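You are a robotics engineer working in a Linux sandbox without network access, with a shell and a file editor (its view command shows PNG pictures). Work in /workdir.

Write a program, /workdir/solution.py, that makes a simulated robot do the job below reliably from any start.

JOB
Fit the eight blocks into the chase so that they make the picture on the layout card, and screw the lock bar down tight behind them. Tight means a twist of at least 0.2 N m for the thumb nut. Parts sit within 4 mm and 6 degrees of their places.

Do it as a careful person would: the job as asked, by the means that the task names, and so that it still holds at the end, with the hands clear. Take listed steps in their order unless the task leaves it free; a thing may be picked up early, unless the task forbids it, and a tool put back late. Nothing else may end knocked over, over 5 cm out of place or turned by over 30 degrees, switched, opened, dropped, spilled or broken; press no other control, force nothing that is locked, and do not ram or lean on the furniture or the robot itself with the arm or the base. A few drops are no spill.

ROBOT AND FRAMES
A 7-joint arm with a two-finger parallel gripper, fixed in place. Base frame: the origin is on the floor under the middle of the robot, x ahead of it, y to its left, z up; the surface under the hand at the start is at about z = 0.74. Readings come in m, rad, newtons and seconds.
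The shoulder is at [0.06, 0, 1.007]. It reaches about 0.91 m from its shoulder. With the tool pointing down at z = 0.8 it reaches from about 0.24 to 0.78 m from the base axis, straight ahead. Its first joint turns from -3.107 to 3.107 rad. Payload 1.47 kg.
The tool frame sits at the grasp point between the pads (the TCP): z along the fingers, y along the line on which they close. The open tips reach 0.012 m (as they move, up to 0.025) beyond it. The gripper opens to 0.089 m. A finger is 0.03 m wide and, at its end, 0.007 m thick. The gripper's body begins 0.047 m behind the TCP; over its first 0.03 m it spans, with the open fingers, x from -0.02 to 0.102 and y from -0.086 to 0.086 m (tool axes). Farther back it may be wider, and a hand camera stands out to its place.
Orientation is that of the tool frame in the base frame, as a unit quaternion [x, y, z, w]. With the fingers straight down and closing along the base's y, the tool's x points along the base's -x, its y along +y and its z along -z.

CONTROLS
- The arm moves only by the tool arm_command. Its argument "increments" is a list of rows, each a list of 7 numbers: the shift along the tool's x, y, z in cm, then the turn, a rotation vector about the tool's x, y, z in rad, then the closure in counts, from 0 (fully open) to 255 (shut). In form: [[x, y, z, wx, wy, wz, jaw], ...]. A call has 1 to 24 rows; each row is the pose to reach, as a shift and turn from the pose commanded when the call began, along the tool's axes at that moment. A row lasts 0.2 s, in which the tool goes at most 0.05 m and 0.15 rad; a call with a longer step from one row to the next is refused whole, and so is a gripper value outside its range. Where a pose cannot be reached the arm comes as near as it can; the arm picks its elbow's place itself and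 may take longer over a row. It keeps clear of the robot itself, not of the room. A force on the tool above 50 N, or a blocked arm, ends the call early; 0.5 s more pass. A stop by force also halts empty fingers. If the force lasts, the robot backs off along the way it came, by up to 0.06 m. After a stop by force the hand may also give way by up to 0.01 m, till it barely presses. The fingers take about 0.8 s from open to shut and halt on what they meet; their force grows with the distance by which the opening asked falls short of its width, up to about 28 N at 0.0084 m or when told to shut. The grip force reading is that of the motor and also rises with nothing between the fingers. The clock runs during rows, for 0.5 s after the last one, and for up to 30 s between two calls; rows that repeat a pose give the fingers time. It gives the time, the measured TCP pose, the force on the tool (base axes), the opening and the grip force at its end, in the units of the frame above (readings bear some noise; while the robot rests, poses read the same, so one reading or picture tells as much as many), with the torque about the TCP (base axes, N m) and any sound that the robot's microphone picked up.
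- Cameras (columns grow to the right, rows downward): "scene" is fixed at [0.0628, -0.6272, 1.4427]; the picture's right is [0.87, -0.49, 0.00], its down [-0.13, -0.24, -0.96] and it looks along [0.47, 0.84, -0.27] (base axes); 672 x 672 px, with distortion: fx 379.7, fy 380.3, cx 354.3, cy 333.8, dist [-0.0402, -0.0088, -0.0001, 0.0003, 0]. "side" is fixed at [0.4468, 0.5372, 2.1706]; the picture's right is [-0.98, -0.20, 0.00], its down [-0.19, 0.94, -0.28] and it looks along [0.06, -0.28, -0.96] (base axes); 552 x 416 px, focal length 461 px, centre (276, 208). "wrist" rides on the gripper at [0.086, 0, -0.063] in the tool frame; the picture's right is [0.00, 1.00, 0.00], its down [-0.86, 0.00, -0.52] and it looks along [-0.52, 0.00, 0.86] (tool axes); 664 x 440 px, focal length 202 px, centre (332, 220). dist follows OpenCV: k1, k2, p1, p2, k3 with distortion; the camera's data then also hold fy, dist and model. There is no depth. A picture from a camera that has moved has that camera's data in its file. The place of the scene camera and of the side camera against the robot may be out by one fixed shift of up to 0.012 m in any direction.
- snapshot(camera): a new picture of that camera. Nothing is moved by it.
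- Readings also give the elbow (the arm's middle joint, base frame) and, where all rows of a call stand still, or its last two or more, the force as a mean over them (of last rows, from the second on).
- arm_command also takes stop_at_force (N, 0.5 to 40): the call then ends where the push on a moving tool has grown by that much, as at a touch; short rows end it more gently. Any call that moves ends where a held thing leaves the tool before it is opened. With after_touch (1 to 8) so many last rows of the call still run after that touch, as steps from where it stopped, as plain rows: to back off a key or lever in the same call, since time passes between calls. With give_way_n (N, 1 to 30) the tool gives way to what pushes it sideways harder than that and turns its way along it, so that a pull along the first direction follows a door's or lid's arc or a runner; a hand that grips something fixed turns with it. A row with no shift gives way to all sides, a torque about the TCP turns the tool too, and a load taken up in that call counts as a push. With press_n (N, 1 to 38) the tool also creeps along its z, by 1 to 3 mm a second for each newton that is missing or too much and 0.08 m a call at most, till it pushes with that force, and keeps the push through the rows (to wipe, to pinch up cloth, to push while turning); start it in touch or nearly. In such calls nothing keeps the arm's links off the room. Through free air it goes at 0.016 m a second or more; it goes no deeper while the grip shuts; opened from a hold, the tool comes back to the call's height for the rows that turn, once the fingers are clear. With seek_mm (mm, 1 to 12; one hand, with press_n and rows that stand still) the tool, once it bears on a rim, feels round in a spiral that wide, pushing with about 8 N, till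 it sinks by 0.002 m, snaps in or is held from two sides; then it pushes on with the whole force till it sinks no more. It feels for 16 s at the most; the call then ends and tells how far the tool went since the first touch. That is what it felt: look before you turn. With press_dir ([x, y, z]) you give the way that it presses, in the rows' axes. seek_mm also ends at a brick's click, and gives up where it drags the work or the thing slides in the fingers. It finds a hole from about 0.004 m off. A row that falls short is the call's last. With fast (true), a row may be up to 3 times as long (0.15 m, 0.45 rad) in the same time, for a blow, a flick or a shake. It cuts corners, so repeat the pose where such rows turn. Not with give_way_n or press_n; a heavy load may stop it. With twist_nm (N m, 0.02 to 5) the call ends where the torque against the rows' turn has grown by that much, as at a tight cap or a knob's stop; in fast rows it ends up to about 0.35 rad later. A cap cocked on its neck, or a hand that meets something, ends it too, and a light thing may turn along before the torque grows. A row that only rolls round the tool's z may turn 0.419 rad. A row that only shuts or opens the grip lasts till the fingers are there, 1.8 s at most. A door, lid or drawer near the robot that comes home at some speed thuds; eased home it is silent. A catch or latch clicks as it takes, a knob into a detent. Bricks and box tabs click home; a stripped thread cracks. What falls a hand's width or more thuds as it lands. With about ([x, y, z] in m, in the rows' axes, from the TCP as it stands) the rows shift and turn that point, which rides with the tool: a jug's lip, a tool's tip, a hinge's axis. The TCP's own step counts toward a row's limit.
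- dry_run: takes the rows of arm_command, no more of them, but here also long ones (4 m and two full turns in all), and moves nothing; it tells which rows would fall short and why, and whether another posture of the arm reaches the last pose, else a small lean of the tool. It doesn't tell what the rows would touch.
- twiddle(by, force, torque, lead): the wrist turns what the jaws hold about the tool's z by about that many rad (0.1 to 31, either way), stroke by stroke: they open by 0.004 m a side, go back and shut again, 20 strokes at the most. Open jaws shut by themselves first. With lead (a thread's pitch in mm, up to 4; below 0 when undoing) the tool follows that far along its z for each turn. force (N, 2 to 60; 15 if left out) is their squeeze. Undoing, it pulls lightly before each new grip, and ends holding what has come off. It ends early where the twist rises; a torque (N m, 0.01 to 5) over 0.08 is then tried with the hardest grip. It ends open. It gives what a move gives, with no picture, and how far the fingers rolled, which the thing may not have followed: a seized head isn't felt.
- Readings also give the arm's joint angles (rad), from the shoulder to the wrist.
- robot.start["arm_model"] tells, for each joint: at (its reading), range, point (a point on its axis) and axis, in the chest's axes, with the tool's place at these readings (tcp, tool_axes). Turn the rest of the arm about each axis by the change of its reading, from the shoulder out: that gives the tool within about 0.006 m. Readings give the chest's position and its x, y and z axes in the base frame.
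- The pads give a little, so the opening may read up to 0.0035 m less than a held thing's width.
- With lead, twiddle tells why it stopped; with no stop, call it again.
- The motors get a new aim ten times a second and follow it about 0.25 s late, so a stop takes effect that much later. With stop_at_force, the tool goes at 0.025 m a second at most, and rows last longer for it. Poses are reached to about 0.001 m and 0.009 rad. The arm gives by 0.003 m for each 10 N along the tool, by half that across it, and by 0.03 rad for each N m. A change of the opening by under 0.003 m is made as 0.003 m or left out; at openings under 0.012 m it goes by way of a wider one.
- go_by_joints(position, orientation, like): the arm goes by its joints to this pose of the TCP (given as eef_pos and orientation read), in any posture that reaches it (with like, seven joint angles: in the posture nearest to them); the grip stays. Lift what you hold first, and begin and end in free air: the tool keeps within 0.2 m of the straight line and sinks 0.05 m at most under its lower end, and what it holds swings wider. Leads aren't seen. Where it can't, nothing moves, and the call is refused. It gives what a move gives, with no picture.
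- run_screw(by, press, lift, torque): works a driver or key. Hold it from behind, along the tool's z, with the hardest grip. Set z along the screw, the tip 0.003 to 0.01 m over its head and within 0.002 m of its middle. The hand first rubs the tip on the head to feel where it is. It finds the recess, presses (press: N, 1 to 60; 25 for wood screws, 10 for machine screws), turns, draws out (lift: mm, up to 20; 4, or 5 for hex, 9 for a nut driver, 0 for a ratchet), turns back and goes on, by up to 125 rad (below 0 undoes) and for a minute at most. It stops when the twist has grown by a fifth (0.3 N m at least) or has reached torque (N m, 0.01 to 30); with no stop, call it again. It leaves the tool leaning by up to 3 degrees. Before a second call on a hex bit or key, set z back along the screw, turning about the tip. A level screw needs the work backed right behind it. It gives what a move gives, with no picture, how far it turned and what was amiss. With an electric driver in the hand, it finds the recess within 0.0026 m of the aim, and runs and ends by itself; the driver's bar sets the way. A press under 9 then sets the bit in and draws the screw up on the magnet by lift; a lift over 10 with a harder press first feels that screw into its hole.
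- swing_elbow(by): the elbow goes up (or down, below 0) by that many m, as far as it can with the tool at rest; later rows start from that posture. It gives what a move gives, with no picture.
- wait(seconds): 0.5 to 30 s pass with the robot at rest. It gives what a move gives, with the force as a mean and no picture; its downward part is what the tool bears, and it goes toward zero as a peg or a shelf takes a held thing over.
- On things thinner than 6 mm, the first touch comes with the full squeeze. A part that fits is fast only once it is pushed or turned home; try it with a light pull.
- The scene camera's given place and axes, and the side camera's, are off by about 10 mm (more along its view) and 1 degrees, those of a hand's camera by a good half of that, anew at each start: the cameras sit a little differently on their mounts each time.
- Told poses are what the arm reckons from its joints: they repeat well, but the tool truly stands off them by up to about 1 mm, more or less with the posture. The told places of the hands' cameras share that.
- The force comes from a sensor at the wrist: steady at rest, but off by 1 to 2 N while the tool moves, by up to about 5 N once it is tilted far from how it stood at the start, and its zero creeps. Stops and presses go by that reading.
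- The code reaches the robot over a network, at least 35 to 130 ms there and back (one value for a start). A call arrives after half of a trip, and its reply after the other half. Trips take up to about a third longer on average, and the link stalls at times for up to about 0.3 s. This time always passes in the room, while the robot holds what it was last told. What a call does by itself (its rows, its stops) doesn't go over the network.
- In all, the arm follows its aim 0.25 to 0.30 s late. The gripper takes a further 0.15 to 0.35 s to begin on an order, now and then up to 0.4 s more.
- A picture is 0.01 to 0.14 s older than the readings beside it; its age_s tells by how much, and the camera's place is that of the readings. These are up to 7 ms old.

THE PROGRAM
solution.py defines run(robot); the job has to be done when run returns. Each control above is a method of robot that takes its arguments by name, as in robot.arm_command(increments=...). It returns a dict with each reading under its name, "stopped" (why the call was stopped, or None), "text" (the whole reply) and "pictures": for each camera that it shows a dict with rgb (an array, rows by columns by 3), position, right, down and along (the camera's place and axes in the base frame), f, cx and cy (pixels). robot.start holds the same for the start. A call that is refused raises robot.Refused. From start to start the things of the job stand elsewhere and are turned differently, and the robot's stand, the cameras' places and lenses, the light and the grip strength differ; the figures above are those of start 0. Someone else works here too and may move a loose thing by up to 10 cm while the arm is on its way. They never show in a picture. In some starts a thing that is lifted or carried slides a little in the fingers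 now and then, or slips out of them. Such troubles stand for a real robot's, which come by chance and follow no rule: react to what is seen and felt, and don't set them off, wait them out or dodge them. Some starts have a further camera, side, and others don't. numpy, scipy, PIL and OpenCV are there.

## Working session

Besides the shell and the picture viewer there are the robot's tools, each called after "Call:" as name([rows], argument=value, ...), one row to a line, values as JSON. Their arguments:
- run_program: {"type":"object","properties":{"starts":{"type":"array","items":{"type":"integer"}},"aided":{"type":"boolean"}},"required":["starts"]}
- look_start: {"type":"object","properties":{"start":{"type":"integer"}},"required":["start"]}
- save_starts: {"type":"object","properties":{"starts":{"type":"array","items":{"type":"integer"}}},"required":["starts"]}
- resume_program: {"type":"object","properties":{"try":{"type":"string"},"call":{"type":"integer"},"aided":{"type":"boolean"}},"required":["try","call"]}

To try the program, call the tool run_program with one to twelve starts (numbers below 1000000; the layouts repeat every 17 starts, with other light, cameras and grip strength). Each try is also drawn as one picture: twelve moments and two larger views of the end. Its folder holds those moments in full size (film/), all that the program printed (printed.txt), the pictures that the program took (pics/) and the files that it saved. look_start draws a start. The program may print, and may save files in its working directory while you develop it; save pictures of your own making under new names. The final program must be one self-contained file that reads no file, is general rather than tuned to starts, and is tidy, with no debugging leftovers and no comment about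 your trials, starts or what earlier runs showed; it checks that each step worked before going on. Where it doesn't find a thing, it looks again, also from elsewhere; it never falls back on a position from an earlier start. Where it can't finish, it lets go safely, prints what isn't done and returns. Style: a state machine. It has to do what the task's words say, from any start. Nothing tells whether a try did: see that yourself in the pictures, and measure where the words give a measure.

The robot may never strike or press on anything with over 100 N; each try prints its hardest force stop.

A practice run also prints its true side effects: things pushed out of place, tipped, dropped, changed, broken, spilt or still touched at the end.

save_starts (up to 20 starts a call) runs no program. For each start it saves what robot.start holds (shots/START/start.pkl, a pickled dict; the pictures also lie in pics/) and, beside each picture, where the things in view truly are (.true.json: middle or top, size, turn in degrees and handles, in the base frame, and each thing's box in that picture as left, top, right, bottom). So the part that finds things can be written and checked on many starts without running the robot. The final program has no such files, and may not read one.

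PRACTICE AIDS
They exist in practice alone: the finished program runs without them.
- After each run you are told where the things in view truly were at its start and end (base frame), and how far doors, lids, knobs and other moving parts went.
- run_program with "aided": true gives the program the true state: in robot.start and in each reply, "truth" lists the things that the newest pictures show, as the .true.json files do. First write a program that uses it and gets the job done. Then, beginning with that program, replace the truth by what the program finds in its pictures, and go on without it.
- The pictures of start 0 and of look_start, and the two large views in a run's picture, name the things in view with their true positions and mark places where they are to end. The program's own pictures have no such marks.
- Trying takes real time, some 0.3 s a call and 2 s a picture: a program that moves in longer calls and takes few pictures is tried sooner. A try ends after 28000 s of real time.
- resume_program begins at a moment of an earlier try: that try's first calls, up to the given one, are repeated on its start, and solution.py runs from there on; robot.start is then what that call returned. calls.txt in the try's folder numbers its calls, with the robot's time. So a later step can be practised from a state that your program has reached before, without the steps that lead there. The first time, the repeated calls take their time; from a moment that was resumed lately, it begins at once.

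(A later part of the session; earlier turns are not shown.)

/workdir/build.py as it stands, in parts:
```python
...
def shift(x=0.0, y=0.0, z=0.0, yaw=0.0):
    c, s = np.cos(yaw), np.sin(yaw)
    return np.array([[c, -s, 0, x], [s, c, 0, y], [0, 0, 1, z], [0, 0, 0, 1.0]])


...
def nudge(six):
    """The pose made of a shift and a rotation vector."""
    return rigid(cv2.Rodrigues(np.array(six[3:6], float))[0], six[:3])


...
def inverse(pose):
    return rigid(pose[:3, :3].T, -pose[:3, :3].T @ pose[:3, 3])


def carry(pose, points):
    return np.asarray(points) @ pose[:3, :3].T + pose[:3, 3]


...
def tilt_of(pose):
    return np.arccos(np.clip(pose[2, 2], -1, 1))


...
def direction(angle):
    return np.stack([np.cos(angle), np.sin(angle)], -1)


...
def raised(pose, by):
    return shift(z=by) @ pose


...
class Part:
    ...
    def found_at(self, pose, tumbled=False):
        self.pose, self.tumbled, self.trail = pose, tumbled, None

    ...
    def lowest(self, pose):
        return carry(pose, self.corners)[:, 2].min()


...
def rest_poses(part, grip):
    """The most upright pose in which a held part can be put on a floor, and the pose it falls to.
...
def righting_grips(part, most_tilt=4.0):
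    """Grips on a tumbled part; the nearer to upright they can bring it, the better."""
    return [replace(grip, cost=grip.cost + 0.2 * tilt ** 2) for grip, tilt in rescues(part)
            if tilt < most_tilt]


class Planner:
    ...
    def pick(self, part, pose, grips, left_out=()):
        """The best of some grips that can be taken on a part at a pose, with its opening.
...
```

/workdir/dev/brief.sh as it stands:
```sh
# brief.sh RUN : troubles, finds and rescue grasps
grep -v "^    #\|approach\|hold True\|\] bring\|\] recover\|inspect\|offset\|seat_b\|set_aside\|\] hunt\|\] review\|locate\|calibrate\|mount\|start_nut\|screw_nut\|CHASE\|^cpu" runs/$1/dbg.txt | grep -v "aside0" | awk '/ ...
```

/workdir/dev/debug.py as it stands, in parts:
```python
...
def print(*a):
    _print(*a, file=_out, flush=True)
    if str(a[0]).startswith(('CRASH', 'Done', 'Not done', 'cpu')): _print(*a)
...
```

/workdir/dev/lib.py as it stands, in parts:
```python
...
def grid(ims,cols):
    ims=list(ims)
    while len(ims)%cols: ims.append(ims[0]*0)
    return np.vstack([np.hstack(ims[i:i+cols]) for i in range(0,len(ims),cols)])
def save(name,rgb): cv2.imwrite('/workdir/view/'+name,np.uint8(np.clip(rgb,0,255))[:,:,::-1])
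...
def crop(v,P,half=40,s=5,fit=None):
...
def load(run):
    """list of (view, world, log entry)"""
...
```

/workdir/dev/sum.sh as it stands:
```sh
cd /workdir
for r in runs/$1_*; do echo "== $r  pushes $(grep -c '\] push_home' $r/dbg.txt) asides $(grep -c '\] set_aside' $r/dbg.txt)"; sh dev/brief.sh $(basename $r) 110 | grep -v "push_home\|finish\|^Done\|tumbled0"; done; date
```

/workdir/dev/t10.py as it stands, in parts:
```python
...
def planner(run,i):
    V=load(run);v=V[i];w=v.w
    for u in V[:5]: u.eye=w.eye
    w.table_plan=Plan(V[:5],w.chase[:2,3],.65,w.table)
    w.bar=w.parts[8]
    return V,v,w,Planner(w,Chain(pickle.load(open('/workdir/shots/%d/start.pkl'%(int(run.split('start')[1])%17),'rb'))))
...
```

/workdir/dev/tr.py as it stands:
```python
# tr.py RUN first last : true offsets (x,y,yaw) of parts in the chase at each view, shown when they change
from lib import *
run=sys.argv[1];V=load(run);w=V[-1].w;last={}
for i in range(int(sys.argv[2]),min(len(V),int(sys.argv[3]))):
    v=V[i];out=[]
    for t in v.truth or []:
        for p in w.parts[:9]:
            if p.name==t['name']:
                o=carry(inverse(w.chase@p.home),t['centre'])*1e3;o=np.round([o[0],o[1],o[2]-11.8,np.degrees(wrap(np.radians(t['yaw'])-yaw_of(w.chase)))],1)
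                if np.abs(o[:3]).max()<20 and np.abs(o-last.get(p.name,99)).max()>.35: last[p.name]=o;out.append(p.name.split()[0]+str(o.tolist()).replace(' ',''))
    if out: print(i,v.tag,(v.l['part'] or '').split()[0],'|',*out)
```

```bash
cd /workdir/dev && cat t10.py t14.py; cat drop2.py
```

```text
from lib import *
def planner(run,i):
    V=load(run);v=V[i];w=v.w
    for u in V[:5]: u.eye=w.eye
    w.table_plan=Plan(V[:5],w.chase[:2,3],.65,w.table)
    w.bar=w.parts[8]
    return V,v,w,Planner(w,Chain(pickle.load(open('/workdir/shots/%d/start.pkl'%(int(run.split('start')[1])%17),'rb'))))
def why(w,tool,gap,left):
    out={}
    pts=carry(tool,hand_points(round(gap/MM)))
    card,b=w.card_body();out['card']=(box_distance(carry(inverse(card),pts),b).min()-CARD_MARGIN)*1e3
    for n,(pose,b) in [('stud',(w.chase,STUD_BOXES)),('wall',(w.chase,WALL_BOXES))]+[(p.name,(p.pose,p.boxes)) for p in w.parts if p.pose is not None and p not in left]:
        out[n]=box_distance(carry(inverse(pose),pts)*HEIGHT_WORTH,b*HEIGHT_WORTH[:,None]).min()*1e3
    return {k:round(float(x),1) for k,x in out.items() if x<5}
if __name__=='__main__':
  for run in ('017_start27','017_start33'):
    V,v,w,pl=planner(run,-1);p=w.parts[7]
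    for q in w.parts[:8]: print(q.name,q.fitted,q.pose is not None and mm(inverse(w.chase@q.home)@q.pose))
    for g in grips_of(p,(0.0,)):
        if abs(np.sin(g.yaw))<.1:
            t=w.chase@shift(y=SET_BACK)@p.home@g.tool
            print(mm(g.tool)[:3],round(g.yaw,1),g.width,why(w,t,g.width+RELEASE,[p]),why(w,t,g.width,[p]),pl.reaches(t))
    if run[-2:]=='33':
        back=p.boxes[:,1,1].max()
        for place in np.arange(-35,36,10)*MM:
            point = carry(inverse(w.chase) @ p.pose, [place, back + 16 * MM, 0])
            for yaw in (0,np.pi):
                t=w.chase @ tips_at([*point[:2], 5 * MM], yaw, 0.0);print(point*1e3,yaw,why(w,t,0,[p]),pl.reaches(t))
from t10 import *
from scipy.spatial import ConvexHull
import collections
rng=np.random.default_rng(int(sys.argv[2]))
def stable(p):
    if p.kind=='nut': return [nudge([0,0,0,np.radians(a),0,0]) for a in (70,70,90,180)]
    H=ConvexHull(p.corners);vol=np.prod(p.boxes[...,1]-p.boxes[...,0],1);c=vol@p.boxes.mean(2)/vol.sum();out={}
    for eq in H.equations:
        q=c-(eq[:3]@c+eq[3])*eq[:3]
        if (H.equations[:,:3]@q+H.equations[:,3]).max()<1e-6 and eq[2]>-.99: out[tuple(eq[:3].round(2))]=rigid(Rotation.align_vectors([[0,0,-1]],[eq[:3]])[0].as_matrix(),0)
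    return list(out.values())
V,v,w,pl=planner(sys.argv[1],40)
for k in (9,9,9,9,8):
  p=w.parts[k];res=[]
  for n in range(8):
    for j,q in enumerate(w.parts): q.fitted=j<k;q.pose=w.chase@q.home if j<k else None;q.tumbled=False
    S=stable(p);T0=S[rng.integers(len(S))]
    while 1:
        pose=w.chase@shift(rng.uniform(-.25,.25),rng.uniform(0,.22),-PLATE,rng.uniform(0,7))@raised(T0,-p.lowest(T0))@shift(yaw=rng.uniform(0,7)*(k==9))
        pts=carry(pose,p.corners);c,b=w.card_body()
        if footprint_distance(carry(inverse(w.chase),pts),PLATE_BOXES).min()>0 and box_distance(carry(inverse(c),pts),b).min()>0 and carry(inverse(w.card),pts)[:,1].max()<.005: break
    p.found_at(pose,True);log=[int(np.degrees(tilt_of(pose)))];t=time.time()
    try:
        for s in range(5):
            q,g=pl.clearing(p);P=pl.parking(q,g,q.pose@g.tool);log.append("%d(w%d,%.2f)"%(round(np.degrees(tilt_of(P))),g.width*1e3,g.cost-.3*tilt_of(P)) if q is p else q.name[:4])
            if q is not p: q.found_at(P);q.fitted=False;continue
            if tilt_of(P)<1: break
            if k==9:
                ax=np.cross([0,0,1],P[:3,2]);R=nudge([0,0,0,*ax/np.linalg.norm(ax)*(1.22-tilt_of(P))]);P=rigid(R[:3,:3]@P[:3,:3],P[:3,3]);P=raised(P,w.table-p.lowest(P))
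            p.found_at(P,True)
    except Trouble as e: log.append(str(e)[:14]+str((carry(inverse(w.card),pose[:3,3])*1e3)[:2].round()))
    res.append('>'.join(map(str,log))+(' %ds'%(time.time()-t) if time.time()-t>5 else ''))
  print(p.name[:6],' | '.join(res),flush=True)

# ---- practice: let parts fall on purpose, to exercise the recovery
_follow = Arm.follow; _D = dict(done={}, rng=None)
def follow(s, poses, **o):
    j = _S['job']
    if _S['state'] == 'bring' and j.hold is not None and len(poses) > 4 and _D['done'].get(j.part.name, 0) < dict(nut=3, bar=2, block=0)[j.part.kind]:
        if _D['rng'] is None: _D['rng'] = np.random.default_rng(int(abs(j.world.eye.mount[0, 3]) * 1e7))
        _D['done'][j.part.name] = _D['done'].get(j.part.name, 0) + 1
        d = np.array([min(footprint_distance(carry(inverse(p) @ T @ j.hold, j.part.corners), b).min() for p, b in j.world.part_bodies(j.part) + [(j.world.chase, WALL_BOXES)]) for T in poses[:-1]])
        w = (d < -0.002) + (.5 if j.part.kind == 'nut' else .02); k = _D['rng'].choice(len(w), p=w / w.sum())
        _follow(s, poses[:k] + [between(poses[max(k - 1, 0)], poses[k], _D['rng'].random())]); s.open_to(j.grip.width + .008); s.line(raised(s.aim, .03)); s.open_to(0); print('    DROP')
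        return False
    return _follow(s, poses, **o)
Arm.follow = follow
```

```bash
cd /workdir/dev && cat > t22.py <<'EOF'
from t10 import *
V,v,w,pl=planner('021_start9',40)
for k,tilts in ((9,(70,180)),(8,(90,-90,135,-125))):
 p=w.parts[k]
 for j,q in enumerate(w.parts): q.fitted=j<k;q.pose=w.chase@q.home if j<k else None;q.tumbled=False
 for tilt in tilts:
  for r in (.66,.72,.76,.80,.83,.86):
    res=''
    for yaw in np.arange(12 if tilt<180 else 2)*np.pi/6:
        T0=nudge([0,0,0,np.radians(tilt),0,0]);b=1.15
        pose=shift(*(pl.chain.shoulder[:2]+r*direction(b)),w.table,b+yaw)@raised(T0,-p.lowest(T0))
        p.found_at(pose,True)
        g=pl.pick(p,pose,righting_grips(p));res+='.' if g is None else '%d'%round(tilt_of(rest_poses(p,g)[1])/1.57)
    print(p.name,tilt,r,res,flush=True)
EOF
time python3 t22.py
```

```text
left thumb nut 70 0.66 000100000000
left thumb nut 70 0.72 011111000000
left thumb nut 70 0.76 111111100000
left thumb nut 70 0.8 111111100000
left thumb nut 70 0.83 111.111.000.
left thumb nut 70 0.86 1.....1.000.
left thumb nut 180 0.66 11
left thumb nut 180 0.72 11
left thumb nut 180 0.76 11
left thumb nut 180 0.8 11
left thumb nut 180 0.83 11
left thumb nut 180 0.86 .1
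lock bar 90 0.66 011111000000
lock bar 90 0.72 111111100000
lock bar 90 0.76 111111100000
lock bar 90 0.8 11.1.1110001
lock bar 90 0.83 11...1110001
lock bar 90 0.86 11...1110001
lock bar -90 0.66 000000011111
lock bar -90 0.72 100000111111
lock bar -90 0.76 100000111111
lock bar -90 0.8 11000111...1
lock bar -90 0.83 11000111...1
lock bar -90 0.86 11000111...1
lock bar 135 0.66 11...1111111
lock bar 135 0.72 11...1111111
lock bar 135 0.76 1.....111111
lock bar 135 0.8 1.....111111
lock bar 135 0.83 1.....111111
lock bar 135 0.86 1.....111111
lock bar -125 0.66 11111111...1
lock bar -125 0.72 11111111...1
lock bar -125 0.76 11111111...1
lock bar -125 0.8 1111111.....
lock bar -125 0.83 1111111.....
lock bar -125 0.86 1111111.....
real	7m59.307s
user	7m57.196s
sys	0m0.248s
```

Call:
run_program(starts=[100,101,102,103,104,105,106,107,108,109,110,111], aided=true)

```text
start 100: the program ran to its end; ended at 1280 s after 911 calls; force stops 0; side effects: none; picture: runs/023_start100/film.png
truly, at the start (base frame, m): hook block middle [0.526, 0.085, 0.752], turned 110.0 degrees; large square block middle [0.068, 0.478, 0.752], turned 36.0 degrees; zigzag block middle [0.538, 0.307, 0.752], turned -142.0 degrees; branch block middle [0.147, 0.378, 0.752], turned -65.0 degrees; long block middle [0.222, 0.609, 0.752], turned -138.0 degrees; corner block middle [0.26, 0.5, 0.752], turned -81.0 degrees; short block middle [0.419, 0.193, 0.752], turned -120.0 degrees; small square block middle [0.542, 0.206, 0.752], turned 49.0 degrees; lock bar middle [0.733, 0.213, 0.757], turned 55.0 degrees; thumb nut middle [-0.027, 0.57, 0.751], turned 144.0 degrees; thumb nut middle [0.241, 0.302, 0.751], turned -46.0 degrees
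truly, at the end (base frame, m): hook block middle [0.368, 0.402, 0.762], turned -40.0 degrees; large square block middle [0.418, 0.361, 0.762], turned -40.0 degrees; zigzag block middle [0.351, 0.382, 0.762], turned -40.0 degrees; branch block middle [0.375, 0.329, 0.762], turned -39.0 degrees; long block middle [0.326, 0.353, 0.762], turned -40.0 degrees; corner block middle [0.369, 0.302, 0.762], turned -39.0 degrees; short block middle [0.3, 0.342, 0.762], turned -40.0 degrees; small square block middle [0.329, 0.317, 0.762], turned -40.0 degrees; lock bar middle [0.417, 0.421, 0.767], turned -40.0 degrees; thumb nut middle [0.453, 0.396, 0.773], turned 44.0 degrees; thumb nut middle [0.386, 0.453, 0.773], turned -141.0 degrees; layout card middle [0.542, 0.561, 0.873], turned -28.0 degrees
Done: the forme is locked up.
cpu 46 views 103

start 101: the program ran to its end; ended at 1007 s after 718 calls; force stops 0; side effects: none; picture: runs/023_start101/film.png
truly, at the start (base frame, m): hook block middle [0.526, 0.082, 0.752], turned 120.0 degrees; large square block middle [0.12, 0.481, 0.752], turned 56.0 degrees; zigzag block middle [0.525, 0.245, 0.752], turned 86.0 degrees; branch block middle [0.187, 0.369, 0.752], turned -2.0 degrees; long block middle [0.138, 0.591, 0.752], turned -101.0 degrees; corner block middle [0.278, 0.449, 0.752], turned -58.0 degrees; short block middle [0.439, 0.196, 0.752], turned -115.0 degrees; small square block middle [0.466, 0.139, 0.752], turned 68.0 degrees; lock bar middle [0.778, 0.115, 0.757], turned 159.0 degrees; thumb nut middle [0.005, 0.715, 0.751], turned -119.0 degrees; thumb nut middle [0.23, 0.645, 0.751], turned -119.0 degrees
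truly, at the end (base frame, m): hook block middle [0.374, 0.387, 0.762], turned -38.0 degrees; large square block middle [0.426, 0.348, 0.762], turned -39.0 degrees; zigzag block middle [0.358, 0.367, 0.762], turned -38.0 degrees; branch block middle [0.383, 0.315, 0.762], turned -38.0 degrees; long block middle [0.333, 0.337, 0.762], turned -38.0 degrees; corner block middle [0.377, 0.287, 0.762], turned -38.0 degrees; short block middle [0.307, 0.325, 0.762], turned -38.0 degrees; small square block middle [0.338, 0.301, 0.762], turned -38.0 degrees; lock bar middle [0.422, 0.407, 0.767], turned -38.0 degrees; thumb nut middle [0.39, 0.438, 0.773], turned 110.0 degrees; thumb nut middle [0.46, 0.383, 0.773], turned 114.0 degrees; layout card middle [0.508, 0.509, 0.873], turned -38.0 degrees
Done: the forme is locked up.
cpu 30 views 73

start 102: the program ran to its end; ended at 1264 s after 978 calls; force stops 0; side effects: none; picture: runs/023_start102/film.png
truly, at the start (base frame, m): hook block middle [0.611, 0.019, 0.752], turned 33.0 degrees; large square block middle [0.249, 0.435, 0.752], turned 43.0 degrees; zigzag block middle [0.636, 0.189, 0.752], turned 7.0 degrees; branch block middle [0.318, 0.321, 0.752], turned 92.0 degrees; long block middle [0.334, 0.568, 0.752], turned 135.0 degrees; corner block middle [0.396, 0.442, 0.752], turned 124.0 degrees; short block middle [0.593, 0.106, 0.752], turned -62.0 degrees; small square block middle [0.736, 0.134, 0.752], turned -120.0 degrees; lock bar middle [0.819, -0.151, 0.757], turned 135.0 degrees; thumb nut middle [0.45, 0.557, 0.751], turned 94.0 degrees; thumb nut middle [0.23, 0.544, 0.751], turned 162.0 degrees; layout card middle [0.733, 0.392, 0.873], turned -54.0 degrees
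truly, at the end (base frame, m): hook block middle [0.527, 0.324, 0.762], turned -48.0 degrees; large square block middle [0.57, 0.276, 0.762], turned -48.0 degrees; zigzag block middle [0.507, 0.307, 0.762], turned -48.0 degrees; branch block middle [0.523, 0.251, 0.762], turned -48.0 degrees; long block middle [0.478, 0.282, 0.762], turned -48.0 degrees; corner block middle [0.513, 0.225, 0.762], turned -48.0 degrees; short block middle [0.45, 0.275, 0.762], turned -48.0 degrees; small square block middle [0.477, 0.245, 0.762], turned -48.0 degrees; lock bar middle [0.576, 0.336, 0.767], turned -48.0 degrees; thumb nut middle [0.551, 0.372, 0.773], turned 0.0 degrees; thumb nut middle [0.61, 0.306, 0.773], turned 41.0 degrees; layout card middle [0.733, 0.392, 0.873], turned -54.0 degrees
Done: the forme is locked up.
cpu 39 views 81

start 103: the program ran to its end; ended at 1079 s after 768 calls; force stops 0; side effects: none; picture: runs/023_start103/film.png
truly, at the start (base frame, m): hook block middle [0.398, -0.296, 0.752], turned 63.0 degrees; large square block middle [0.311, 0.391, 0.752], turned 50.0 degrees; zigzag block middle [0.509, -0.122, 0.752], turned -30.0 degrees; branch block middle [0.29, 0.179, 0.752], turned -107.0 degrees; long block middle [0.431, 0.35, 0.752], turned -164.0 degrees; corner block middle [0.425, 0.246, 0.752], turned 12.0 degrees; short block middle [0.407, -0.167, 0.752], turned 172.0 degrees; small square block middle [0.592, -0.233, 0.752], turned 138.0 degrees; lock bar middle [0.53, -0.41, 0.757], turned 139.0 degrees; thumb nut middle [0.354, 0.487, 0.751], turned 145.0 degrees; thumb nut middle [0.532, 0.48, 0.751], turned 77.0 degrees
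truly, at the end (base frame, m): hook block middle [0.458, 0.086, 0.762], turned -85.0 degrees; large square block middle [0.463, 0.005, 0.769], turned -86.0 degrees; zigzag block middle [0.433, 0.084, 0.762], turned -85.0 degrees; branch block middle [0.41, 0.03, 0.762], turned -86.0 degrees; long block middle [0.393, 0.081, 0.762], turned -86.0 degrees; corner block middle [0.385, 0.015, 0.762], turned -86.0 degrees; short block middle [0.366, 0.093, 0.762], turned -86.0 degrees; small square block middle [0.369, 0.054, 0.762], turned -86.0 degrees; lock bar middle [0.504, 0.063, 0.767], turned -86.0 degrees; thumb nut middle [0.512, 0.02, 0.773], turned 10.0 degrees; thumb nut middle [0.506, 0.108, 0.773], turned -62.0 degrees; layout card middle [0.75, 0.082, 0.873], turned -106.0 degrees
Done: the forme is locked up.
cpu 32 views 78

start 104: the program ran to its end; ended at 1126 s after 795 calls; force stops 0; side effects: none; picture: runs/023_start104/film.png
truly, at the start (base frame, m): hook block middle [0.574, 0.033, 0.752], turned -149.0 degrees; large square block middle [0.131, 0.481, 0.752], turned 44.0 degrees; zigzag block middle [0.599, 0.227, 0.752], turned 162.0 degrees; branch block middle [0.244, 0.365, 0.752], turned -46.0 degrees; long block middle [0.268, 0.563, 0.752], turned 8.0 degrees; corner block middle [0.335, 0.489, 0.752], turned 168.0 degrees; short block middle [0.496, 0.126, 0.752], turned -153.0 degrees; small square block middle [0.668, 0.15, 0.752], turned 52.0 degrees; lock bar middle [0.733, 0.069, 0.757], turned 124.0 degrees; thumb nut middle [0.348, 0.393, 0.751], turned 13.0 degrees; thumb nut middle [0.357, 0.6, 0.751], turned -168.0 degrees; layout card middle [0.641, 0.455, 0.873], turned -39.0 degrees
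truly, at the end (base frame, m): hook block middle [0.419, 0.335, 0.762], turned -44.0 degrees; large square block middle [0.467, 0.29, 0.762], turned -44.0 degrees; zigzag block middle [0.401, 0.317, 0.762], turned -44.0 degrees; branch block middle [0.421, 0.262, 0.762], turned -44.0 degrees; long block middle [0.374, 0.29, 0.762], turned -44.0 degrees; corner block middle [0.412, 0.235, 0.762], turned -44.0 degrees; short block middle [0.346, 0.281, 0.762], turned -44.0 degrees; small square block middle [0.374, 0.254, 0.762], turned -44.0 degrees; lock bar middle [0.469, 0.351, 0.767], turned -44.0 degrees; thumb nut middle [0.504, 0.322, 0.773], turned -174.0 degrees; thumb nut middle [0.441, 0.384, 0.773], turned -3.0 degrees; layout card middle [0.641, 0.455, 0.873], turned -39.0 degrees
Done: the forme is locked up.
cpu 43 views 82

start 105: the program ran to its end; ended at 1065 s after 802 calls; force stops 0; side effects: none; picture: runs/023_start105/film.png
truly, at the start (base frame, m): hook block middle [0.458, 0.152, 0.752], turned 10.0 degrees; large square block middle [-0.031, 0.513, 0.752], turned 64.0 degrees; zigzag block middle [0.482, 0.41, 0.752], turned 24.0 degrees; branch block middle [0.162, 0.419, 0.752], turned -126.0 degrees; long block middle [0.084, 0.586, 0.752], turned -86.0 degrees; corner block middle [0.106, 0.479, 0.752], turned 111.0 degrees; short block middle [0.298, 0.209, 0.752], turned -135.0 degrees; small square block middle [0.357, 0.189, 0.752], turned 3.0 degrees; lock bar middle [0.674, 0.109, 0.757], turned 174.0 degrees; thumb nut middle [0.17, 0.664, 0.751], turned 139.0 degrees; thumb nut middle [-0.006, 0.627, 0.751], turned 1.0 degrees; layout card middle [0.584, 0.549, 0.873], turned -42.0 degrees
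truly, at the end (base frame, m): hook block middle [0.308, 0.42, 0.762], turned -44.0 degrees; large square block middle [0.356, 0.374, 0.762], turned -45.0 degrees; zigzag block middle [0.29, 0.401, 0.762], turned -44.0 degrees; branch block middle [0.31, 0.346, 0.762], turned -44.0 degrees; long block middle [0.263, 0.374, 0.762], turned -44.0 degrees; corner block middle [0.301, 0.319, 0.762], turned -44.0 degrees; short block middle [0.236, 0.364, 0.762], turned -44.0 degrees; small square block middle [0.264, 0.337, 0.762], turned -44.0 degrees; lock bar middle [0.358, 0.434, 0.767], turned -44.0 degrees; thumb nut middle [0.393, 0.406, 0.773], turned 6.0 degrees; thumb nut middle [0.33, 0.468, 0.773], turned -139.0 degrees; layout card middle [0.584, 0.549, 0.873], turned -42.0 degrees
Done: the forme is locked up.
cpu 29 views 67

start 106: the program ran to its end; ended at 1267 s after 951 calls; force stops 0; side effects: none; picture: runs/023_start106/film.png
truly, at the start (base frame, m): hook block middle [0.597, 0.047, 0.752], turned 59.0 degrees; large square block middle [0.227, 0.489, 0.752], turned -143.0 degrees; zigzag block middle [0.704, 0.29, 0.752], turned 63.0 degrees; branch block middle [0.333, 0.322, 0.752], turned -66.0 degrees; long block middle [0.342, 0.533, 0.752], turned 40.0 degrees; corner block middle [0.414, 0.464, 0.752], turned -176.0 degrees; short block middle [0.483, 0.149, 0.752], turned 177.0 degrees; small square block middle [0.548, 0.183, 0.752], turned 11.0 degrees; lock bar middle [0.698, -0.015, 0.757], turned 56.0 degrees; thumb nut middle [0.179, 0.674, 0.751], turned -132.0 degrees; thumb nut middle [0.303, 0.626, 0.751], turned -23.0 degrees
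truly, at the end (base frame, m): hook block middle [0.494, 0.389, 0.762], turned -50.0 degrees; large square block middle [0.537, 0.341, 0.762], turned -50.0 degrees; zigzag block middle [0.474, 0.373, 0.762], turned -50.0 degrees; branch block middle [0.489, 0.317, 0.762], turned -49.0 degrees; long block middle [0.444, 0.349, 0.762], turned -50.0 degrees; corner block middle [0.477, 0.29, 0.762], turned -50.0 degrees; short block middle [0.416, 0.342, 0.762], turned -50.0 degrees; small square block middle [0.441, 0.313, 0.762], turned -50.0 degrees; lock bar middle [0.546, 0.399, 0.767], turned -50.0 degrees; thumb nut middle [0.52, 0.436, 0.773], turned 100.0 degrees; thumb nut middle [0.577, 0.369, 0.773], turned -154.0 degrees; layout card middle [0.629, 0.626, 0.873], turned -35.0 degrees
Done: the forme is locked up.
cpu 45 views 92

start 107: the program ran to its end; ended at 1214 s after 943 calls; force stops 0; side effects: none; picture: runs/023_start107/film.png
truly, at the start (base frame, m): hook block middle [0.547, -0.234, 0.752], turned 63.0 degrees; large square block middle [0.424, 0.438, 0.752], turned 25.0 degrees; zigzag block middle [0.672, -0.008, 0.752], turned 43.0 degrees; branch block middle [0.474, 0.262, 0.752], turned -86.0 degrees; long block middle [0.627, 0.417, 0.752], turned 164.0 degrees; corner block middle [0.68, 0.292, 0.752], turned 120.0 degrees; short block middle [0.477, -0.031, 0.752], turned 169.0 degrees; small square block middle [0.629, -0.145, 0.752], turned -177.0 degrees; lock bar middle [0.669, -0.319, 0.757], turned 37.0 degrees; thumb nut middle [0.553, 0.601, 0.751], turned 136.0 degrees; thumb nut middle [0.361, 0.42, 0.751], turned -98.0 degrees
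truly, at the end (base frame, m): hook block middle [0.587, 0.149, 0.762], turned -80.0 degrees; large square block middle [0.6, 0.085, 0.762], turned -80.0 degrees; zigzag block middle [0.562, 0.144, 0.762], turned -80.0 degrees; branch block middle [0.546, 0.089, 0.762], turned -79.0 degrees; long block middle [0.524, 0.139, 0.762], turned -80.0 degrees; corner block middle [0.524, 0.071, 0.762], turned -79.0 degrees; short block middle [0.497, 0.147, 0.762], turned -80.0 degrees; small square block middle [0.503, 0.109, 0.762], turned -80.0 degrees; lock bar middle [0.637, 0.132, 0.767], turned -80.0 degrees; thumb nut middle [0.633, 0.176, 0.773], turned 2.0 degrees; thumb nut middle [0.649, 0.09, 0.773], turned 129.0 degrees; layout card middle [0.871, 0.21, 0.873], turned -75.0 degrees
Done: the forme is locked up.
cpu 31 views 72

start 108: the program ran to its end; ended at 989 s after 724 calls; force stops 0; side effects: none; picture: runs/023_start108/film.png
truly, at the start (base frame, m): hook block middle [0.567, 0.07, 0.752], turned 89.0 degrees; large square block middle [0.16, 0.534, 0.752], turned 51.0 degrees; zigzag block middle [0.531, 0.27, 0.752], turned 46.0 degrees; branch block middle [0.205, 0.434, 0.752], turned -29.0 degrees; long block middle [0.311, 0.629, 0.752], turned 134.0 degrees; corner block middle [0.348, 0.473, 0.752], turned 156.0 degrees; short block middle [0.423, 0.137, 0.752], turned 134.0 degrees; small square block middle [0.648, 0.137, 0.752], turned 64.0 degrees; lock bar middle [0.704, -0.015, 0.757], turned 106.0 degrees; thumb nut middle [0.197, 0.629, 0.751], turned 51.0 degrees; thumb nut middle [0.24, 0.774, 0.751], turned 172.0 degrees; layout card middle [0.565, 0.554, 0.873], turned -55.0 degrees
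truly, at the end (base frame, m): hook block middle [0.438, 0.405, 0.762], turned -50.0 degrees; large square block middle [0.481, 0.356, 0.762], turned -50.0 degrees; zigzag block middle [0.419, 0.389, 0.762], turned -50.0 degrees; branch block middle [0.432, 0.332, 0.762], turned -50.0 degrees; long block middle [0.388, 0.365, 0.762], turned -50.0 degrees; corner block middle [0.421, 0.306, 0.762], turned -50.0 degrees; short block middle [0.361, 0.358, 0.762], turned -50.0 degrees; small square block middle [0.385, 0.329, 0.762], turned -50.0 degrees; lock bar middle [0.49, 0.415, 0.767], turned -50.0 degrees; thumb nut middle [0.522, 0.384, 0.773], turned 92.0 degrees; thumb nut middle [0.465, 0.451, 0.773], turned 59.0 degrees; layout card middle [0.565, 0.554, 0.873], turned -55.0 degrees
Done: the forme is locked up.
cpu 29 views 71

start 109: the program ran to its end; ended at 1138 s after 814 calls; force stops 0; side effects: none; picture: runs/023_start109/film.png
truly, at the start (base frame, m): hook block middle [0.294, -0.481, 0.752], turned 46.0 degrees; large square block middle [0.414, 0.144, 0.752], turned -27.0 degrees; zigzag block middle [0.532, -0.379, 0.752], turned -37.0 degrees; branch block middle [0.349, 0.043, 0.752], turned -71.0 degrees; long block middle [0.514, 0.052, 0.752], turned 152.0 degrees; corner block middle [0.488, -0.043, 0.752], turned -71.0 degrees; short block middle [0.376, -0.36, 0.752], turned 152.0 degrees; small square block middle [0.408, -0.435, 0.752], turned -51.0 degrees; lock bar middle [0.348, -0.608, 0.757], turned 9.0 degrees; thumb nut middle [0.575, -0.173, 0.751], turned 42.0 degrees; thumb nut middle [0.589, 0.335, 0.751], turned 60.0 degrees
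truly, at the end (base frame, m): hook block middle [0.485, -0.157, 0.762], turned -97.0 degrees; large square block middle [0.479, -0.221, 0.762], turned -97.0 degrees; zigzag block middle [0.46, -0.154, 0.762], turned -97.0 degrees; branch block middle [0.428, -0.202, 0.762], turned -97.0 degrees; long block middle [0.421, -0.148, 0.762], turned -97.0 degrees; corner block middle [0.401, -0.212, 0.762], turned -97.0 degrees; short block middle [0.398, -0.132, 0.762], turned -97.0 degrees; small square block middle [0.393, -0.17, 0.762], turned -97.0 degrees; lock bar middle [0.527, -0.188, 0.767], turned -97.0 degrees; thumb nut middle [0.527, -0.232, 0.773], turned -53.0 degrees; thumb nut middle [0.537, -0.144, 0.773], turned -61.0 degrees; layout card middle [0.778, -0.285, 0.873], turned -114.0 degrees
Done: the forme is locked up.
cpu 39 views 86

start 110: the program ran to its end; ended at 1102 s after 828 calls; force stops 0; side effects: none; picture: runs/023_start110/film.png
truly, at the start (base frame, m): hook block middle [0.643, -0.048, 0.752], turned 16.0 degrees; large square block middle [0.257, 0.404, 0.752], turned 118.0 degrees; zigzag block middle [0.736, 0.16, 0.752], turned 55.0 degrees; branch block middle [0.382, 0.367, 0.752], turned -155.0 degrees; long block middle [0.466, 0.426, 0.752], turned -156.0 degrees; corner block middle [0.567, 0.446, 0.752], turned 128.0 degrees; short block middle [0.65, 0.12, 0.752], turned 9.0 degrees; small square block middle [0.718, 0.034, 0.752], turned 128.0 degrees; lock bar middle [0.76, -0.112, 0.757], turned 105.0 degrees; thumb nut middle [0.654, 0.429, 0.751], turned 27.0 degrees; thumb nut middle [0.666, 0.33, 0.751], turned 52.0 degrees
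truly, at the end (base frame, m): hook block middle [0.565, 0.256, 0.762], turned -55.0 degrees; large square block middle [0.603, 0.204, 0.762], turned -55.0 degrees; zigzag block middle [0.544, 0.242, 0.762], turned -55.0 degrees; branch block middle [0.552, 0.185, 0.762], turned -55.0 degrees; long block middle [0.512, 0.221, 0.762], turned -55.0 degrees; corner block middle [0.539, 0.16, 0.762], turned -55.0 degrees; short block middle [0.483, 0.217, 0.762], turned -55.0 degrees; small square block middle [0.505, 0.186, 0.762], turned -55.0 degrees; lock bar middle [0.617, 0.262, 0.767], turned -55.0 degrees; thumb nut middle [0.596, 0.301, 0.773], turned -24.0 degrees; thumb nut middle [0.646, 0.228, 0.773], turned -35.0 degrees; layout card middle [0.793, 0.467, 0.873], turned -58.0 degrees
Done: the forme is locked up.
cpu 30 views 72

start 111: the program ran to its end; ended at 1230 s after 931 calls; force stops 0; side effects: none; picture: runs/023_start111/film.png
truly, at the start (base frame, m): hook block middle [0.636, 0.074, 0.752], turned 20.0 degrees; large square block middle [0.171, 0.435, 0.752], turned 148.0 degrees; zigzag block middle [0.631, 0.328, 0.752], turned 39.0 degrees; branch block middle [0.295, 0.417, 0.752], turned -74.0 degrees; long block middle [0.263, 0.61, 0.752], turned -103.0 degrees; corner block middle [0.378, 0.555, 0.752], turned 145.0 degrees; short block middle [0.453, 0.17, 0.752], turned -164.0 degrees; small square block middle [0.672, 0.191, 0.752], turned 81.0 degrees; lock bar middle [0.851, 0.071, 0.757], turned -103.0 degrees; thumb nut middle [0.461, 0.556, 0.751], turned 33.0 degrees; thumb nut middle [0.401, 0.713, 0.751], turned 8.0 degrees; layout card middle [0.738, 0.469, 0.873], turned -41.0 degrees
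truly, at the end (base frame, m): hook block middle [0.462, 0.381, 0.762], turned -41.0 degrees; large square block middle [0.512, 0.34, 0.762], turned -42.0 degrees; zigzag block middle [0.445, 0.363, 0.762], turned -41.0 degrees; branch block middle [0.468, 0.309, 0.762], turned -41.0 degrees; long block middle [0.419, 0.334, 0.762], turned -41.0 degrees; corner block middle [0.46, 0.281, 0.762], turned -41.0 degrees; short block middle [0.393, 0.324, 0.762], turned -41.0 degrees; small square block middle [0.421, 0.298, 0.762], turned -41.0 degrees; lock bar middle [0.512, 0.4, 0.767], turned -41.0 degrees; thumb nut middle [0.548, 0.374, 0.773], turned -64.0 degrees; thumb nut middle [0.482, 0.432, 0.773], turned -97.0 degrees; layout card middle [0.738, 0.469, 0.873], turned -41.0 degrees
Done: the forme is locked up.
cpu 50 views 96
```

```bash
sh /workdir/dev/sum.sh 023
```

```text
== runs/023_start100  pushes 3 asides 5
Trouble: the right slipped out of the fingers
 tumble right share 0.82 tilt 177 [ 8 561 753] true [ 9 562 751.] 180 @[-402 -3 15 ]
[784s #576 v72] grasp right w15 tumbled1 [ -3 -6 -19] y[ 0 -0 0 ] lean -135 tilt 45
Trouble: the right slipped out of the fingers
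 tumble right share 0.95 tilt 178 [ 39 450 753] true [ 41 451 751.] 180 @[-308 -69 14]
[824s #605 v77] grasp right w15 tumbled1 [ 7 0 -19] y[0 1 0.] lean -135 tilt 43
 tumble right share 0.62 tilt 91 [ 42 450 754] true [ 43 451 753.] 90 @[-304 -78 4]
[884s #644 v83] grasp right w25 tumbled1 [ 15 -12 25] y[0 0 0 ] lean -60 tilt 31
Trouble: the right slipped out of the fingers
 tumble right share 0.95 tilt 174 [135 393 753] true [136 393 751.] 180 @[-197 -50 15]
[960s #699 v92] grasp right w25 tumbled1 [-1 -7 -6] y[ 1 -0 0 ] lean -135 tilt 39
 tumble right share 0.60 tilt 74 [125 387 751] true [126 388 751.] 71 @[-198 -73 -1]
[1020s #738 v98] grasp right w25 tumbled1 [18 0 27] y[0 1 0.] lean -60 tilt 14
== runs/023_start101  pushes 2 asides 1
[42s #30 v11] survey short 
== runs/023_start102  pushes 4 asides 1
Trouble: the long has been moved
 tumble long share 0.66 tilt 1 [301 507 752] true [301 507 752.] 0 @[-312 57 -9]
== runs/023_start103  pushes 2 asides 1
Trouble: the arm fell short of its goal
 tumble left share 0.79 tilt 0 [531 480 753] true [532 480 751.] 0 @[-413 207 -9 ]
Trouble: the right did not go on its stud
 hold False change [0 0 0 0 0 0.]
 hold False change [0 0 0 0 0 0.]
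Trouble: the right did not go on its stud
== runs/023_start104  pushes 2 asides 2
Trouble: the left slipped out of the fingers
 tumble left share 0.67 tilt 87 [248 548 753] true [249 549 753.] 90 @[-290 145 2]
[580s #435 v68] grasp left w25 tumbled1 [-18 6 25] y[-0 -0 0 ] lean -60 tilt 27
== runs/023_start105  pushes 2 asides 0
== runs/023_start106  pushes 2 asides 0
Trouble: the small square slipped out of the fingers
 tumble small square share 0.67 tilt 1 [524 219 751] true [524 220 752.] 0 @[123 15 -9]
Trouble: the long slipped out of the fingers
 tumble long share 0.74 tilt 1 [356 509 751] true [356 509 752.] 0 @[-205 74 -9]
Trouble: the large square has been moved
 tumble large square share 0.90 tilt 0 [280 549 751] true [280 549 752.] 0 @[-285 42 -9]
== runs/023_start107  pushes 4 asides 1
== runs/023_start108  pushes 3 asides 1
== runs/023_start109  pushes 1 asides 0
Trouble: the large square slipped out of the fingers
 tumble large square share 0.82 tilt 1 [417 156 752] true [417 157 752.] 0 @[-328 -4 -9]
Trouble: the hook slipped out of the fingers
 tumble hook share 0.70 tilt 1 [ 295 -480 752] true [ 295 -479 752.] 0 @[318 -45 -9]
== runs/023_start110  pushes 3 asides 1
== runs/023_start111  pushes 2 asides 4
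Trouble: the small square slipped out of the fingers
 tumble small square share 0.63 tilt 2 [588 244 751] true [589 244 752.] 0 @[160 82 -9]
Trouble: the corner slipped out of the fingers
 tumble corner share 0.80 tilt 23 [414 444 762] true [415 445 763.] 23 @[-98 118 2]
[270s #196 v37] grasp corner w52 tumbled1 [ -0 -13 29] y[-1 0 0.] lean 15 tilt 10
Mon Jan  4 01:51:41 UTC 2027
```

```bash
cd /workdir && sed -n '/review/,$p' runs/023_start103/dbg.txt | grep -v "F\[.*gap 2[45]\.[0-9] *$" | tr -s ' ' | cut -c1-150 | head -70; cd dev; python3 tr.py 023_start103 44 80
```

```text
[417s #324 v52] review lock bar 
[431s #336 v54] approach lock bar 
[440s #340 v55] grasp lock bar w12 back0 aside0 tumbled0 [ 0. 0. 44.] y[0. 1. 0.] lean -0 tilt 0 q [-0.3 0.8 -0.6 1.5 0.5 1.1 -0.3]
 #342 arm_ [477.8 -19.5 33.4 -0.3 -0.1 44.5] F[-0. -0.2 0.1] gap 26.5 
[449s #349 v57] bring lock bar 
 hold True change [-0.3 0.1 -0.4 0. 0.1 -0.1]
[456s #352 v58] seat_bar lock bar 
 #359 arm_ [-0.1 0.4 22.2 0.1 0.1 -0. ] F[ 0.5 -0.2 -1.1] gap 12.0 TOUCH
 #360 arm_ [ 0. -1. -1.5 0.2 -0.3 -0.4] F[8.7 2.7 8.4] gap 12.0 
[485s #362 v58] inspect lock bar 
 offset [ 0.7 -0.8 0. 0. 0. -0. ]
[487s #365 v59] approach left thumb nut 
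Trouble: the arm fell short of its goal
[492s #366 v59] recover left thumb nut 
[495s #368 v59] hunt left thumb nut 
 tumble left thumb nut share 0.79 tilt 0 [531.4 480.4 753.5] true [532. 480. 751.] 0 chase [-413.1 207. -9. ]
[518s #388 v63] approach left thumb nut 
[525s #391 v64] grasp left thumb nut w26 back0 aside0 tumbled0 [ 0. 0. 33.] y[ 0. -1. 0.] lean -0 tilt 0 q [ 0.9 0.9 -0.1 1.2 0.1 1.1 -0.1]
 #393 arm_ [-369.2 53.1 11.5 -0.2 -0.2 134.2] F[ 0.2 -0. 0. ] gap 39.3 
[534s #400 v66] bring left thumb nut 
 hold True change [ 0.1 0. 0.2 0. -0.6 -0. ]
[540s #402 v67] start_nut left thumb nut 
 #409 arm_ [ 0.1 0.2 6. -0. 0.4 0.1] F[-0.2 -1. 0.3] gap 26.0 TOUCH
[547s #409 v67] screw_nut left thumb nut 
 #529 arm_ [ 0.4 -0.6 40.7 0.1 0.1 -43.2] F[-0.9 -0.3 0.3] gap 25.3 TWIST0.12
 #534 arm_ [ 0.6 -0.3 40.7 0. 0. 12.1] F[-0.7 0.2 0. ] gap 25.3 TWIST0.23
 #539 arm_ [ 0.4 -0.2 40.6 0. 0. 9. ] F[-0.6 0.2 0.3] gap 25.3 TWIST0.23
 #544 arm_ [ 0.2 -0.2 41.4 0. 0. 6.7] F[-0.7 0.3 0.1] gap 25.3 TWIST0.32
[753s #546 v67] approach right thumb nut 
[760s #549 v68] grasp right thumb nut w26 back0 aside0 tumbled0 [ 0. 0. 33.] y[ 0.9 -0.5 0. ] lean -0 tilt 0 q [ 1. 0.5 0. 1.8 -0. 0.8 0.1]
 #551 arm_ [-478.1 -122.9 11. -0.1 0.1 140.7] F[-0.6 -0.5 0.2] gap 39.5 
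[768s #556 v70] bring right thumb nut 
 hold True change [ 0.1 0. 0.4 -0. -0.6 -0. ]
[774s #559 v71] start_nut right thumb nut 
 #566 arm_ [-0. 0.8 14.9 -0.3 -0.1 -0.1] F[-0.5 -0.5 1.5] gap 25.5 TOUCH
Trouble: the right thumb nut did not go on its stud
[798s #567 v71] recover right thumb nut 
[800s #569 v71] bring right thumb nut 
 hold False change [0. 0. 0. 0. 0. 0.]
[803s #575 v72] set_aside right thumb nut 
 hold False change [0. 0. 0. 0. 0. 0.]
[819s #585 v73] approach right thumb nut 
[822s #588 v74] grasp right thumb nut w26 back0 aside0 tumbled0 [ 0. 0. 33.] y[-0.3 -1. 0. ] lean -0 tilt 0 q [ 0.4 0.4 -0.2 2. 0.1 0.8 -0.4]
 #590 arm_ [-46.3 64.9 10.3 -0.2 0.2 113.7] F[-0. -0.1 0.2] gap 39.5 
[830s #595 v76] bring right thumb nut 
 hold True change [ 0.1 -0. 0. 0. -0.3 0. ]
[834s #597 v77] start_nut right thumb nut 
 #604 arm_ [ 0.1 1.4 15. -0.1 -0.1 -0.2] F[-0.4 0.1 1.6] gap 25.3 TOUCH
Trouble: the right thumb nut did not go on its stud
[858s #605 v77] recover right thumb nut 
[859s #607 v77] bring right thumb nut 
 hold True change [ 0.1 -0.1 0.3 0. -0.2 -0. ]
[864s #614 v78] start_nut right thumb nut 
 #619 arm_ [-0. 0.2 6.1 0.1 -0.2 -0.2] F[-0.3 0.6 0.3] gap 25.3 TOUCH
[869s #619 v78] screw_nut right thumb nut 
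 #624 arm_ [ -0.3 0.2 41.7 0.2 0.5 -40.1] F[-2. 4.4 0.3] gap 26.0 
 #629 arm_ [ 0.3 -0.1 41.4 0.1 0.2 -39.9] F[-0.9 0.6 0.6] gap 26.0 
 #649 arm_ [ 0.5 -0.6 40.2 -0.1 -0.1 -40.1] F[ 1.8 -1.6 0.4] gap 26.0 
 #654 arm_ [ 0.3 -0. 40.6 -0.1 -0.1 -39.9] F[-0.3 -0.6 0.4] gap 26.0 
 #679 arm_ [ 0.5 -0.1 40.7 -0.3 -0.1 -40.1] F[ 2.3 -2.3 1. ] gap 26.0 
 #684 arm_ [ 0.2 -0.1 40.9 0.1 -0.1 -39.9] F[-0.1 -0.2 0.2] gap 26.0 
 #689 arm_ [ 0. 0.3 40.9 0. 0. -40.3] F[-1. 0.4 0.3] gap 26.0 
 #709 arm_ [ 0.4 -0.2 40.8 -0.1 0.1 -40.1] F[-0.9 -0.3 0.4] gap 26.0 
 #714 arm_ [ 0.5 -0.2 40.7 -0.2 0. -40. ] F[-0.3 -0.4 0.4] gap 26.0 
 #719 arm_ [ 0.6 -0.4 41. 0.1 0.1 -40.2] F[-0.3 -0.6 0. ] gap 26.0 
 #739 arm_ [ -0.1 0. 40.5 0.2 -0. -40. ] F[-0.5 -0.3 0.2] gap 26.0 
 #744 arm_ [ 0.6 -0.4 41. 0.1 0.1 -40.3] F[ 0.8 -1.7 0.6] gap 26.0 
 #749 arm_ [ 0.3 -0.1 40.9 -0.1 0.1 9.9] F[-0.1 -0.8 0.6] gap 25.5 TWIST0.12
 #754 arm_ [ 0.1 -0.1 40.8 0.1 0.1 -5.5] F[-1. 0.4 0.3] gap 25.3 TWIST0.23
 #759 arm_ [ 0.1 -0.1 41.6 -0.1 0.1 19.3] F[-0.3 -0.1 0.2] gap 25.5 TWIST0.23
44 bring large | zigzag[0.6,-0.3,-0.8,-0.4] branch[0.7,-0.4,-0.8,-0.4] long[-0.4,-0.4,-0.8,-0.4] corner[0.8,-0.4,-0.8,-0.4] short[-0.4,-0.4,-0.8,-0.4] small[-0.3,-0.4,-0.8,-0.4]
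45 inspect large | large[0.7,-1.2,-0.8,0.6] zigzag[-0.4,-0.2,-0.8,0.6]
50 inspect hook | hook[-0.1,17.9,-0.8,-0.4] large[0.7,-1.2,-0.8,-0.4] zigzag[0.6,-0.3,-0.8,-0.4]
51 inspect hook | hook[1.5,-1.3,-0.8,-0.4] large[0.7,-1.2,-0.8,0.6] zigzag[0.5,-1.3,-0.8,-0.4] branch[0.7,-0.4,-0.8,0.6]
58 inspect lock | zigzag[0.6,-0.3,-0.8,-0.4] branch[0.6,-2.4,9.2,0.6] long[-0.5,-1.4,5.2,-0.4] corner[0.7,-1.4,4.2,0.6] short[-0.4,-0.4,1.2,-0.4] small[-0.3,-0.4,1.2,-0.4] lock[1.0,-5.3,4.2,-0.4]
59 hunt left | hook[0.5,-0.2,-0.8,0.6] large[9.2,18.2,10.2,5.6] zigzag[0.6,0.7,-0.8,0.6] branch[0.9,1.6,-0.8,0.6] long[0.6,-0.4,-0.8,-0.4] corner[0.8,-0.4,-0.8,0.6] short[-0.4,-0.4,-0.8,-0.4] small[-0.3,-0.4,-0.8,-0.4]
71 bring right | large[8.6,11.2,10.2,10.6]
77 bring right | large[1.7,-0.3,4.2,0.6] branch[0.7,-0.4,-0.8,0.6] corner[0.8,-0.4,-0.8,-0.4]
```

```bash
cd /workdir && sed -n '356,369p' runs/023_start103/calls.txt | cut -c1-330; grep mount runs/023_start103/dbg.txt; cd dev; cat > t23.py <<'EOF'
from lib import *
V=load('023_start103');w=V[-1].w
for i in (53,57,58,59):
    print(i,V[i].l['call'],V[i].l['pic'].get('age_s'))
    for t in V[i].truth:
        for p in w.parts[:9]:
            if p.name==t['name'] and i in(57,58): print('  ',t['name'],(carry(inverse(w.chase@p.home),t['centre'])*1e3).round(1),t.get('tilt'),t['foot_top_z'])
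save('a.png',grid([crop(V[i],carry(w.chase,[0,.09,.02]),130,2) for i in (57,58)],2))
EOF
python3 t23.py
```

```text
356 459.8 s arm_command
357 460.6 s arm_command
358 461.4 s arm_command
359 462.9 s arm_command
360 481.4 s arm_command
361 483.4 s arm_command
362 484.8 s arm_command
363 485.5 s arm_command
364 487.1 s arm_command
365 487.2 s snapshot
366 491.9 s arm_command
367 492.6 s arm_command
368 494.8 s arm_command
369 495.8 s arm_command
    mount [ 3.   1.2  5.9 -0.4 -0.1 -0. ] table 0.7410 card [-34.9 305.2 -10.    0.   -0.  -19.8] missing []
53 336 0.121
57 352 0.112
   hook block [ 1.5 -1.3 11. ] 0 [0.75, 0.773]
   large square block [ 0.7 -1.2 11. ] 0 [0.75, 0.773]
   zigzag block [ 0.5 -1.3 11. ] 0 [0.75, 0.773]
   branch block [ 0.7 -0.4 11. ] 0 [0.75, 0.773]
   long block [-0.4 -0.4 11. ] 0 [0.75, 0.773]
   corner block [ 0.8 -0.4 11. ] 0 [0.75, 0.773]
   short block [-0.4 -0.4 11. ] 0 [0.75, 0.773]
   small square block [-0.3 -0.4 11. ] 0 [0.75, 0.773]
   lock bar [ 0.  -4.3 50. ] 0 [0.784, 0.819]
58 365 0.115
   hook block [ 1.5 -1.3 11. ] 0 [0.75, 0.773]
   large square block [ 0.4 -4.2 32. ] 12 [0.766, 0.8]
   zigzag block [ 0.6 -0.3 11. ] 0 [0.75, 0.773]
   branch block [ 0.6 -2.4 21. ] 12 [0.755, 0.789]
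   long block [-0.5 -1.4 17. ] 10 [0.754, 0.782]
   corner block [ 0.7 -1.4 16. ] 12 [0.75, 0.784]
   short block [-0.4 -0.4 13. ] 10 [0.75, 0.777]
   small square block [-0.3 -0.4 13. ] 10 [0.75, 0.777]
   lock bar [ 1.  -5.3 16. ] 0 [0.75, 0.784]
59 376 0.133
```

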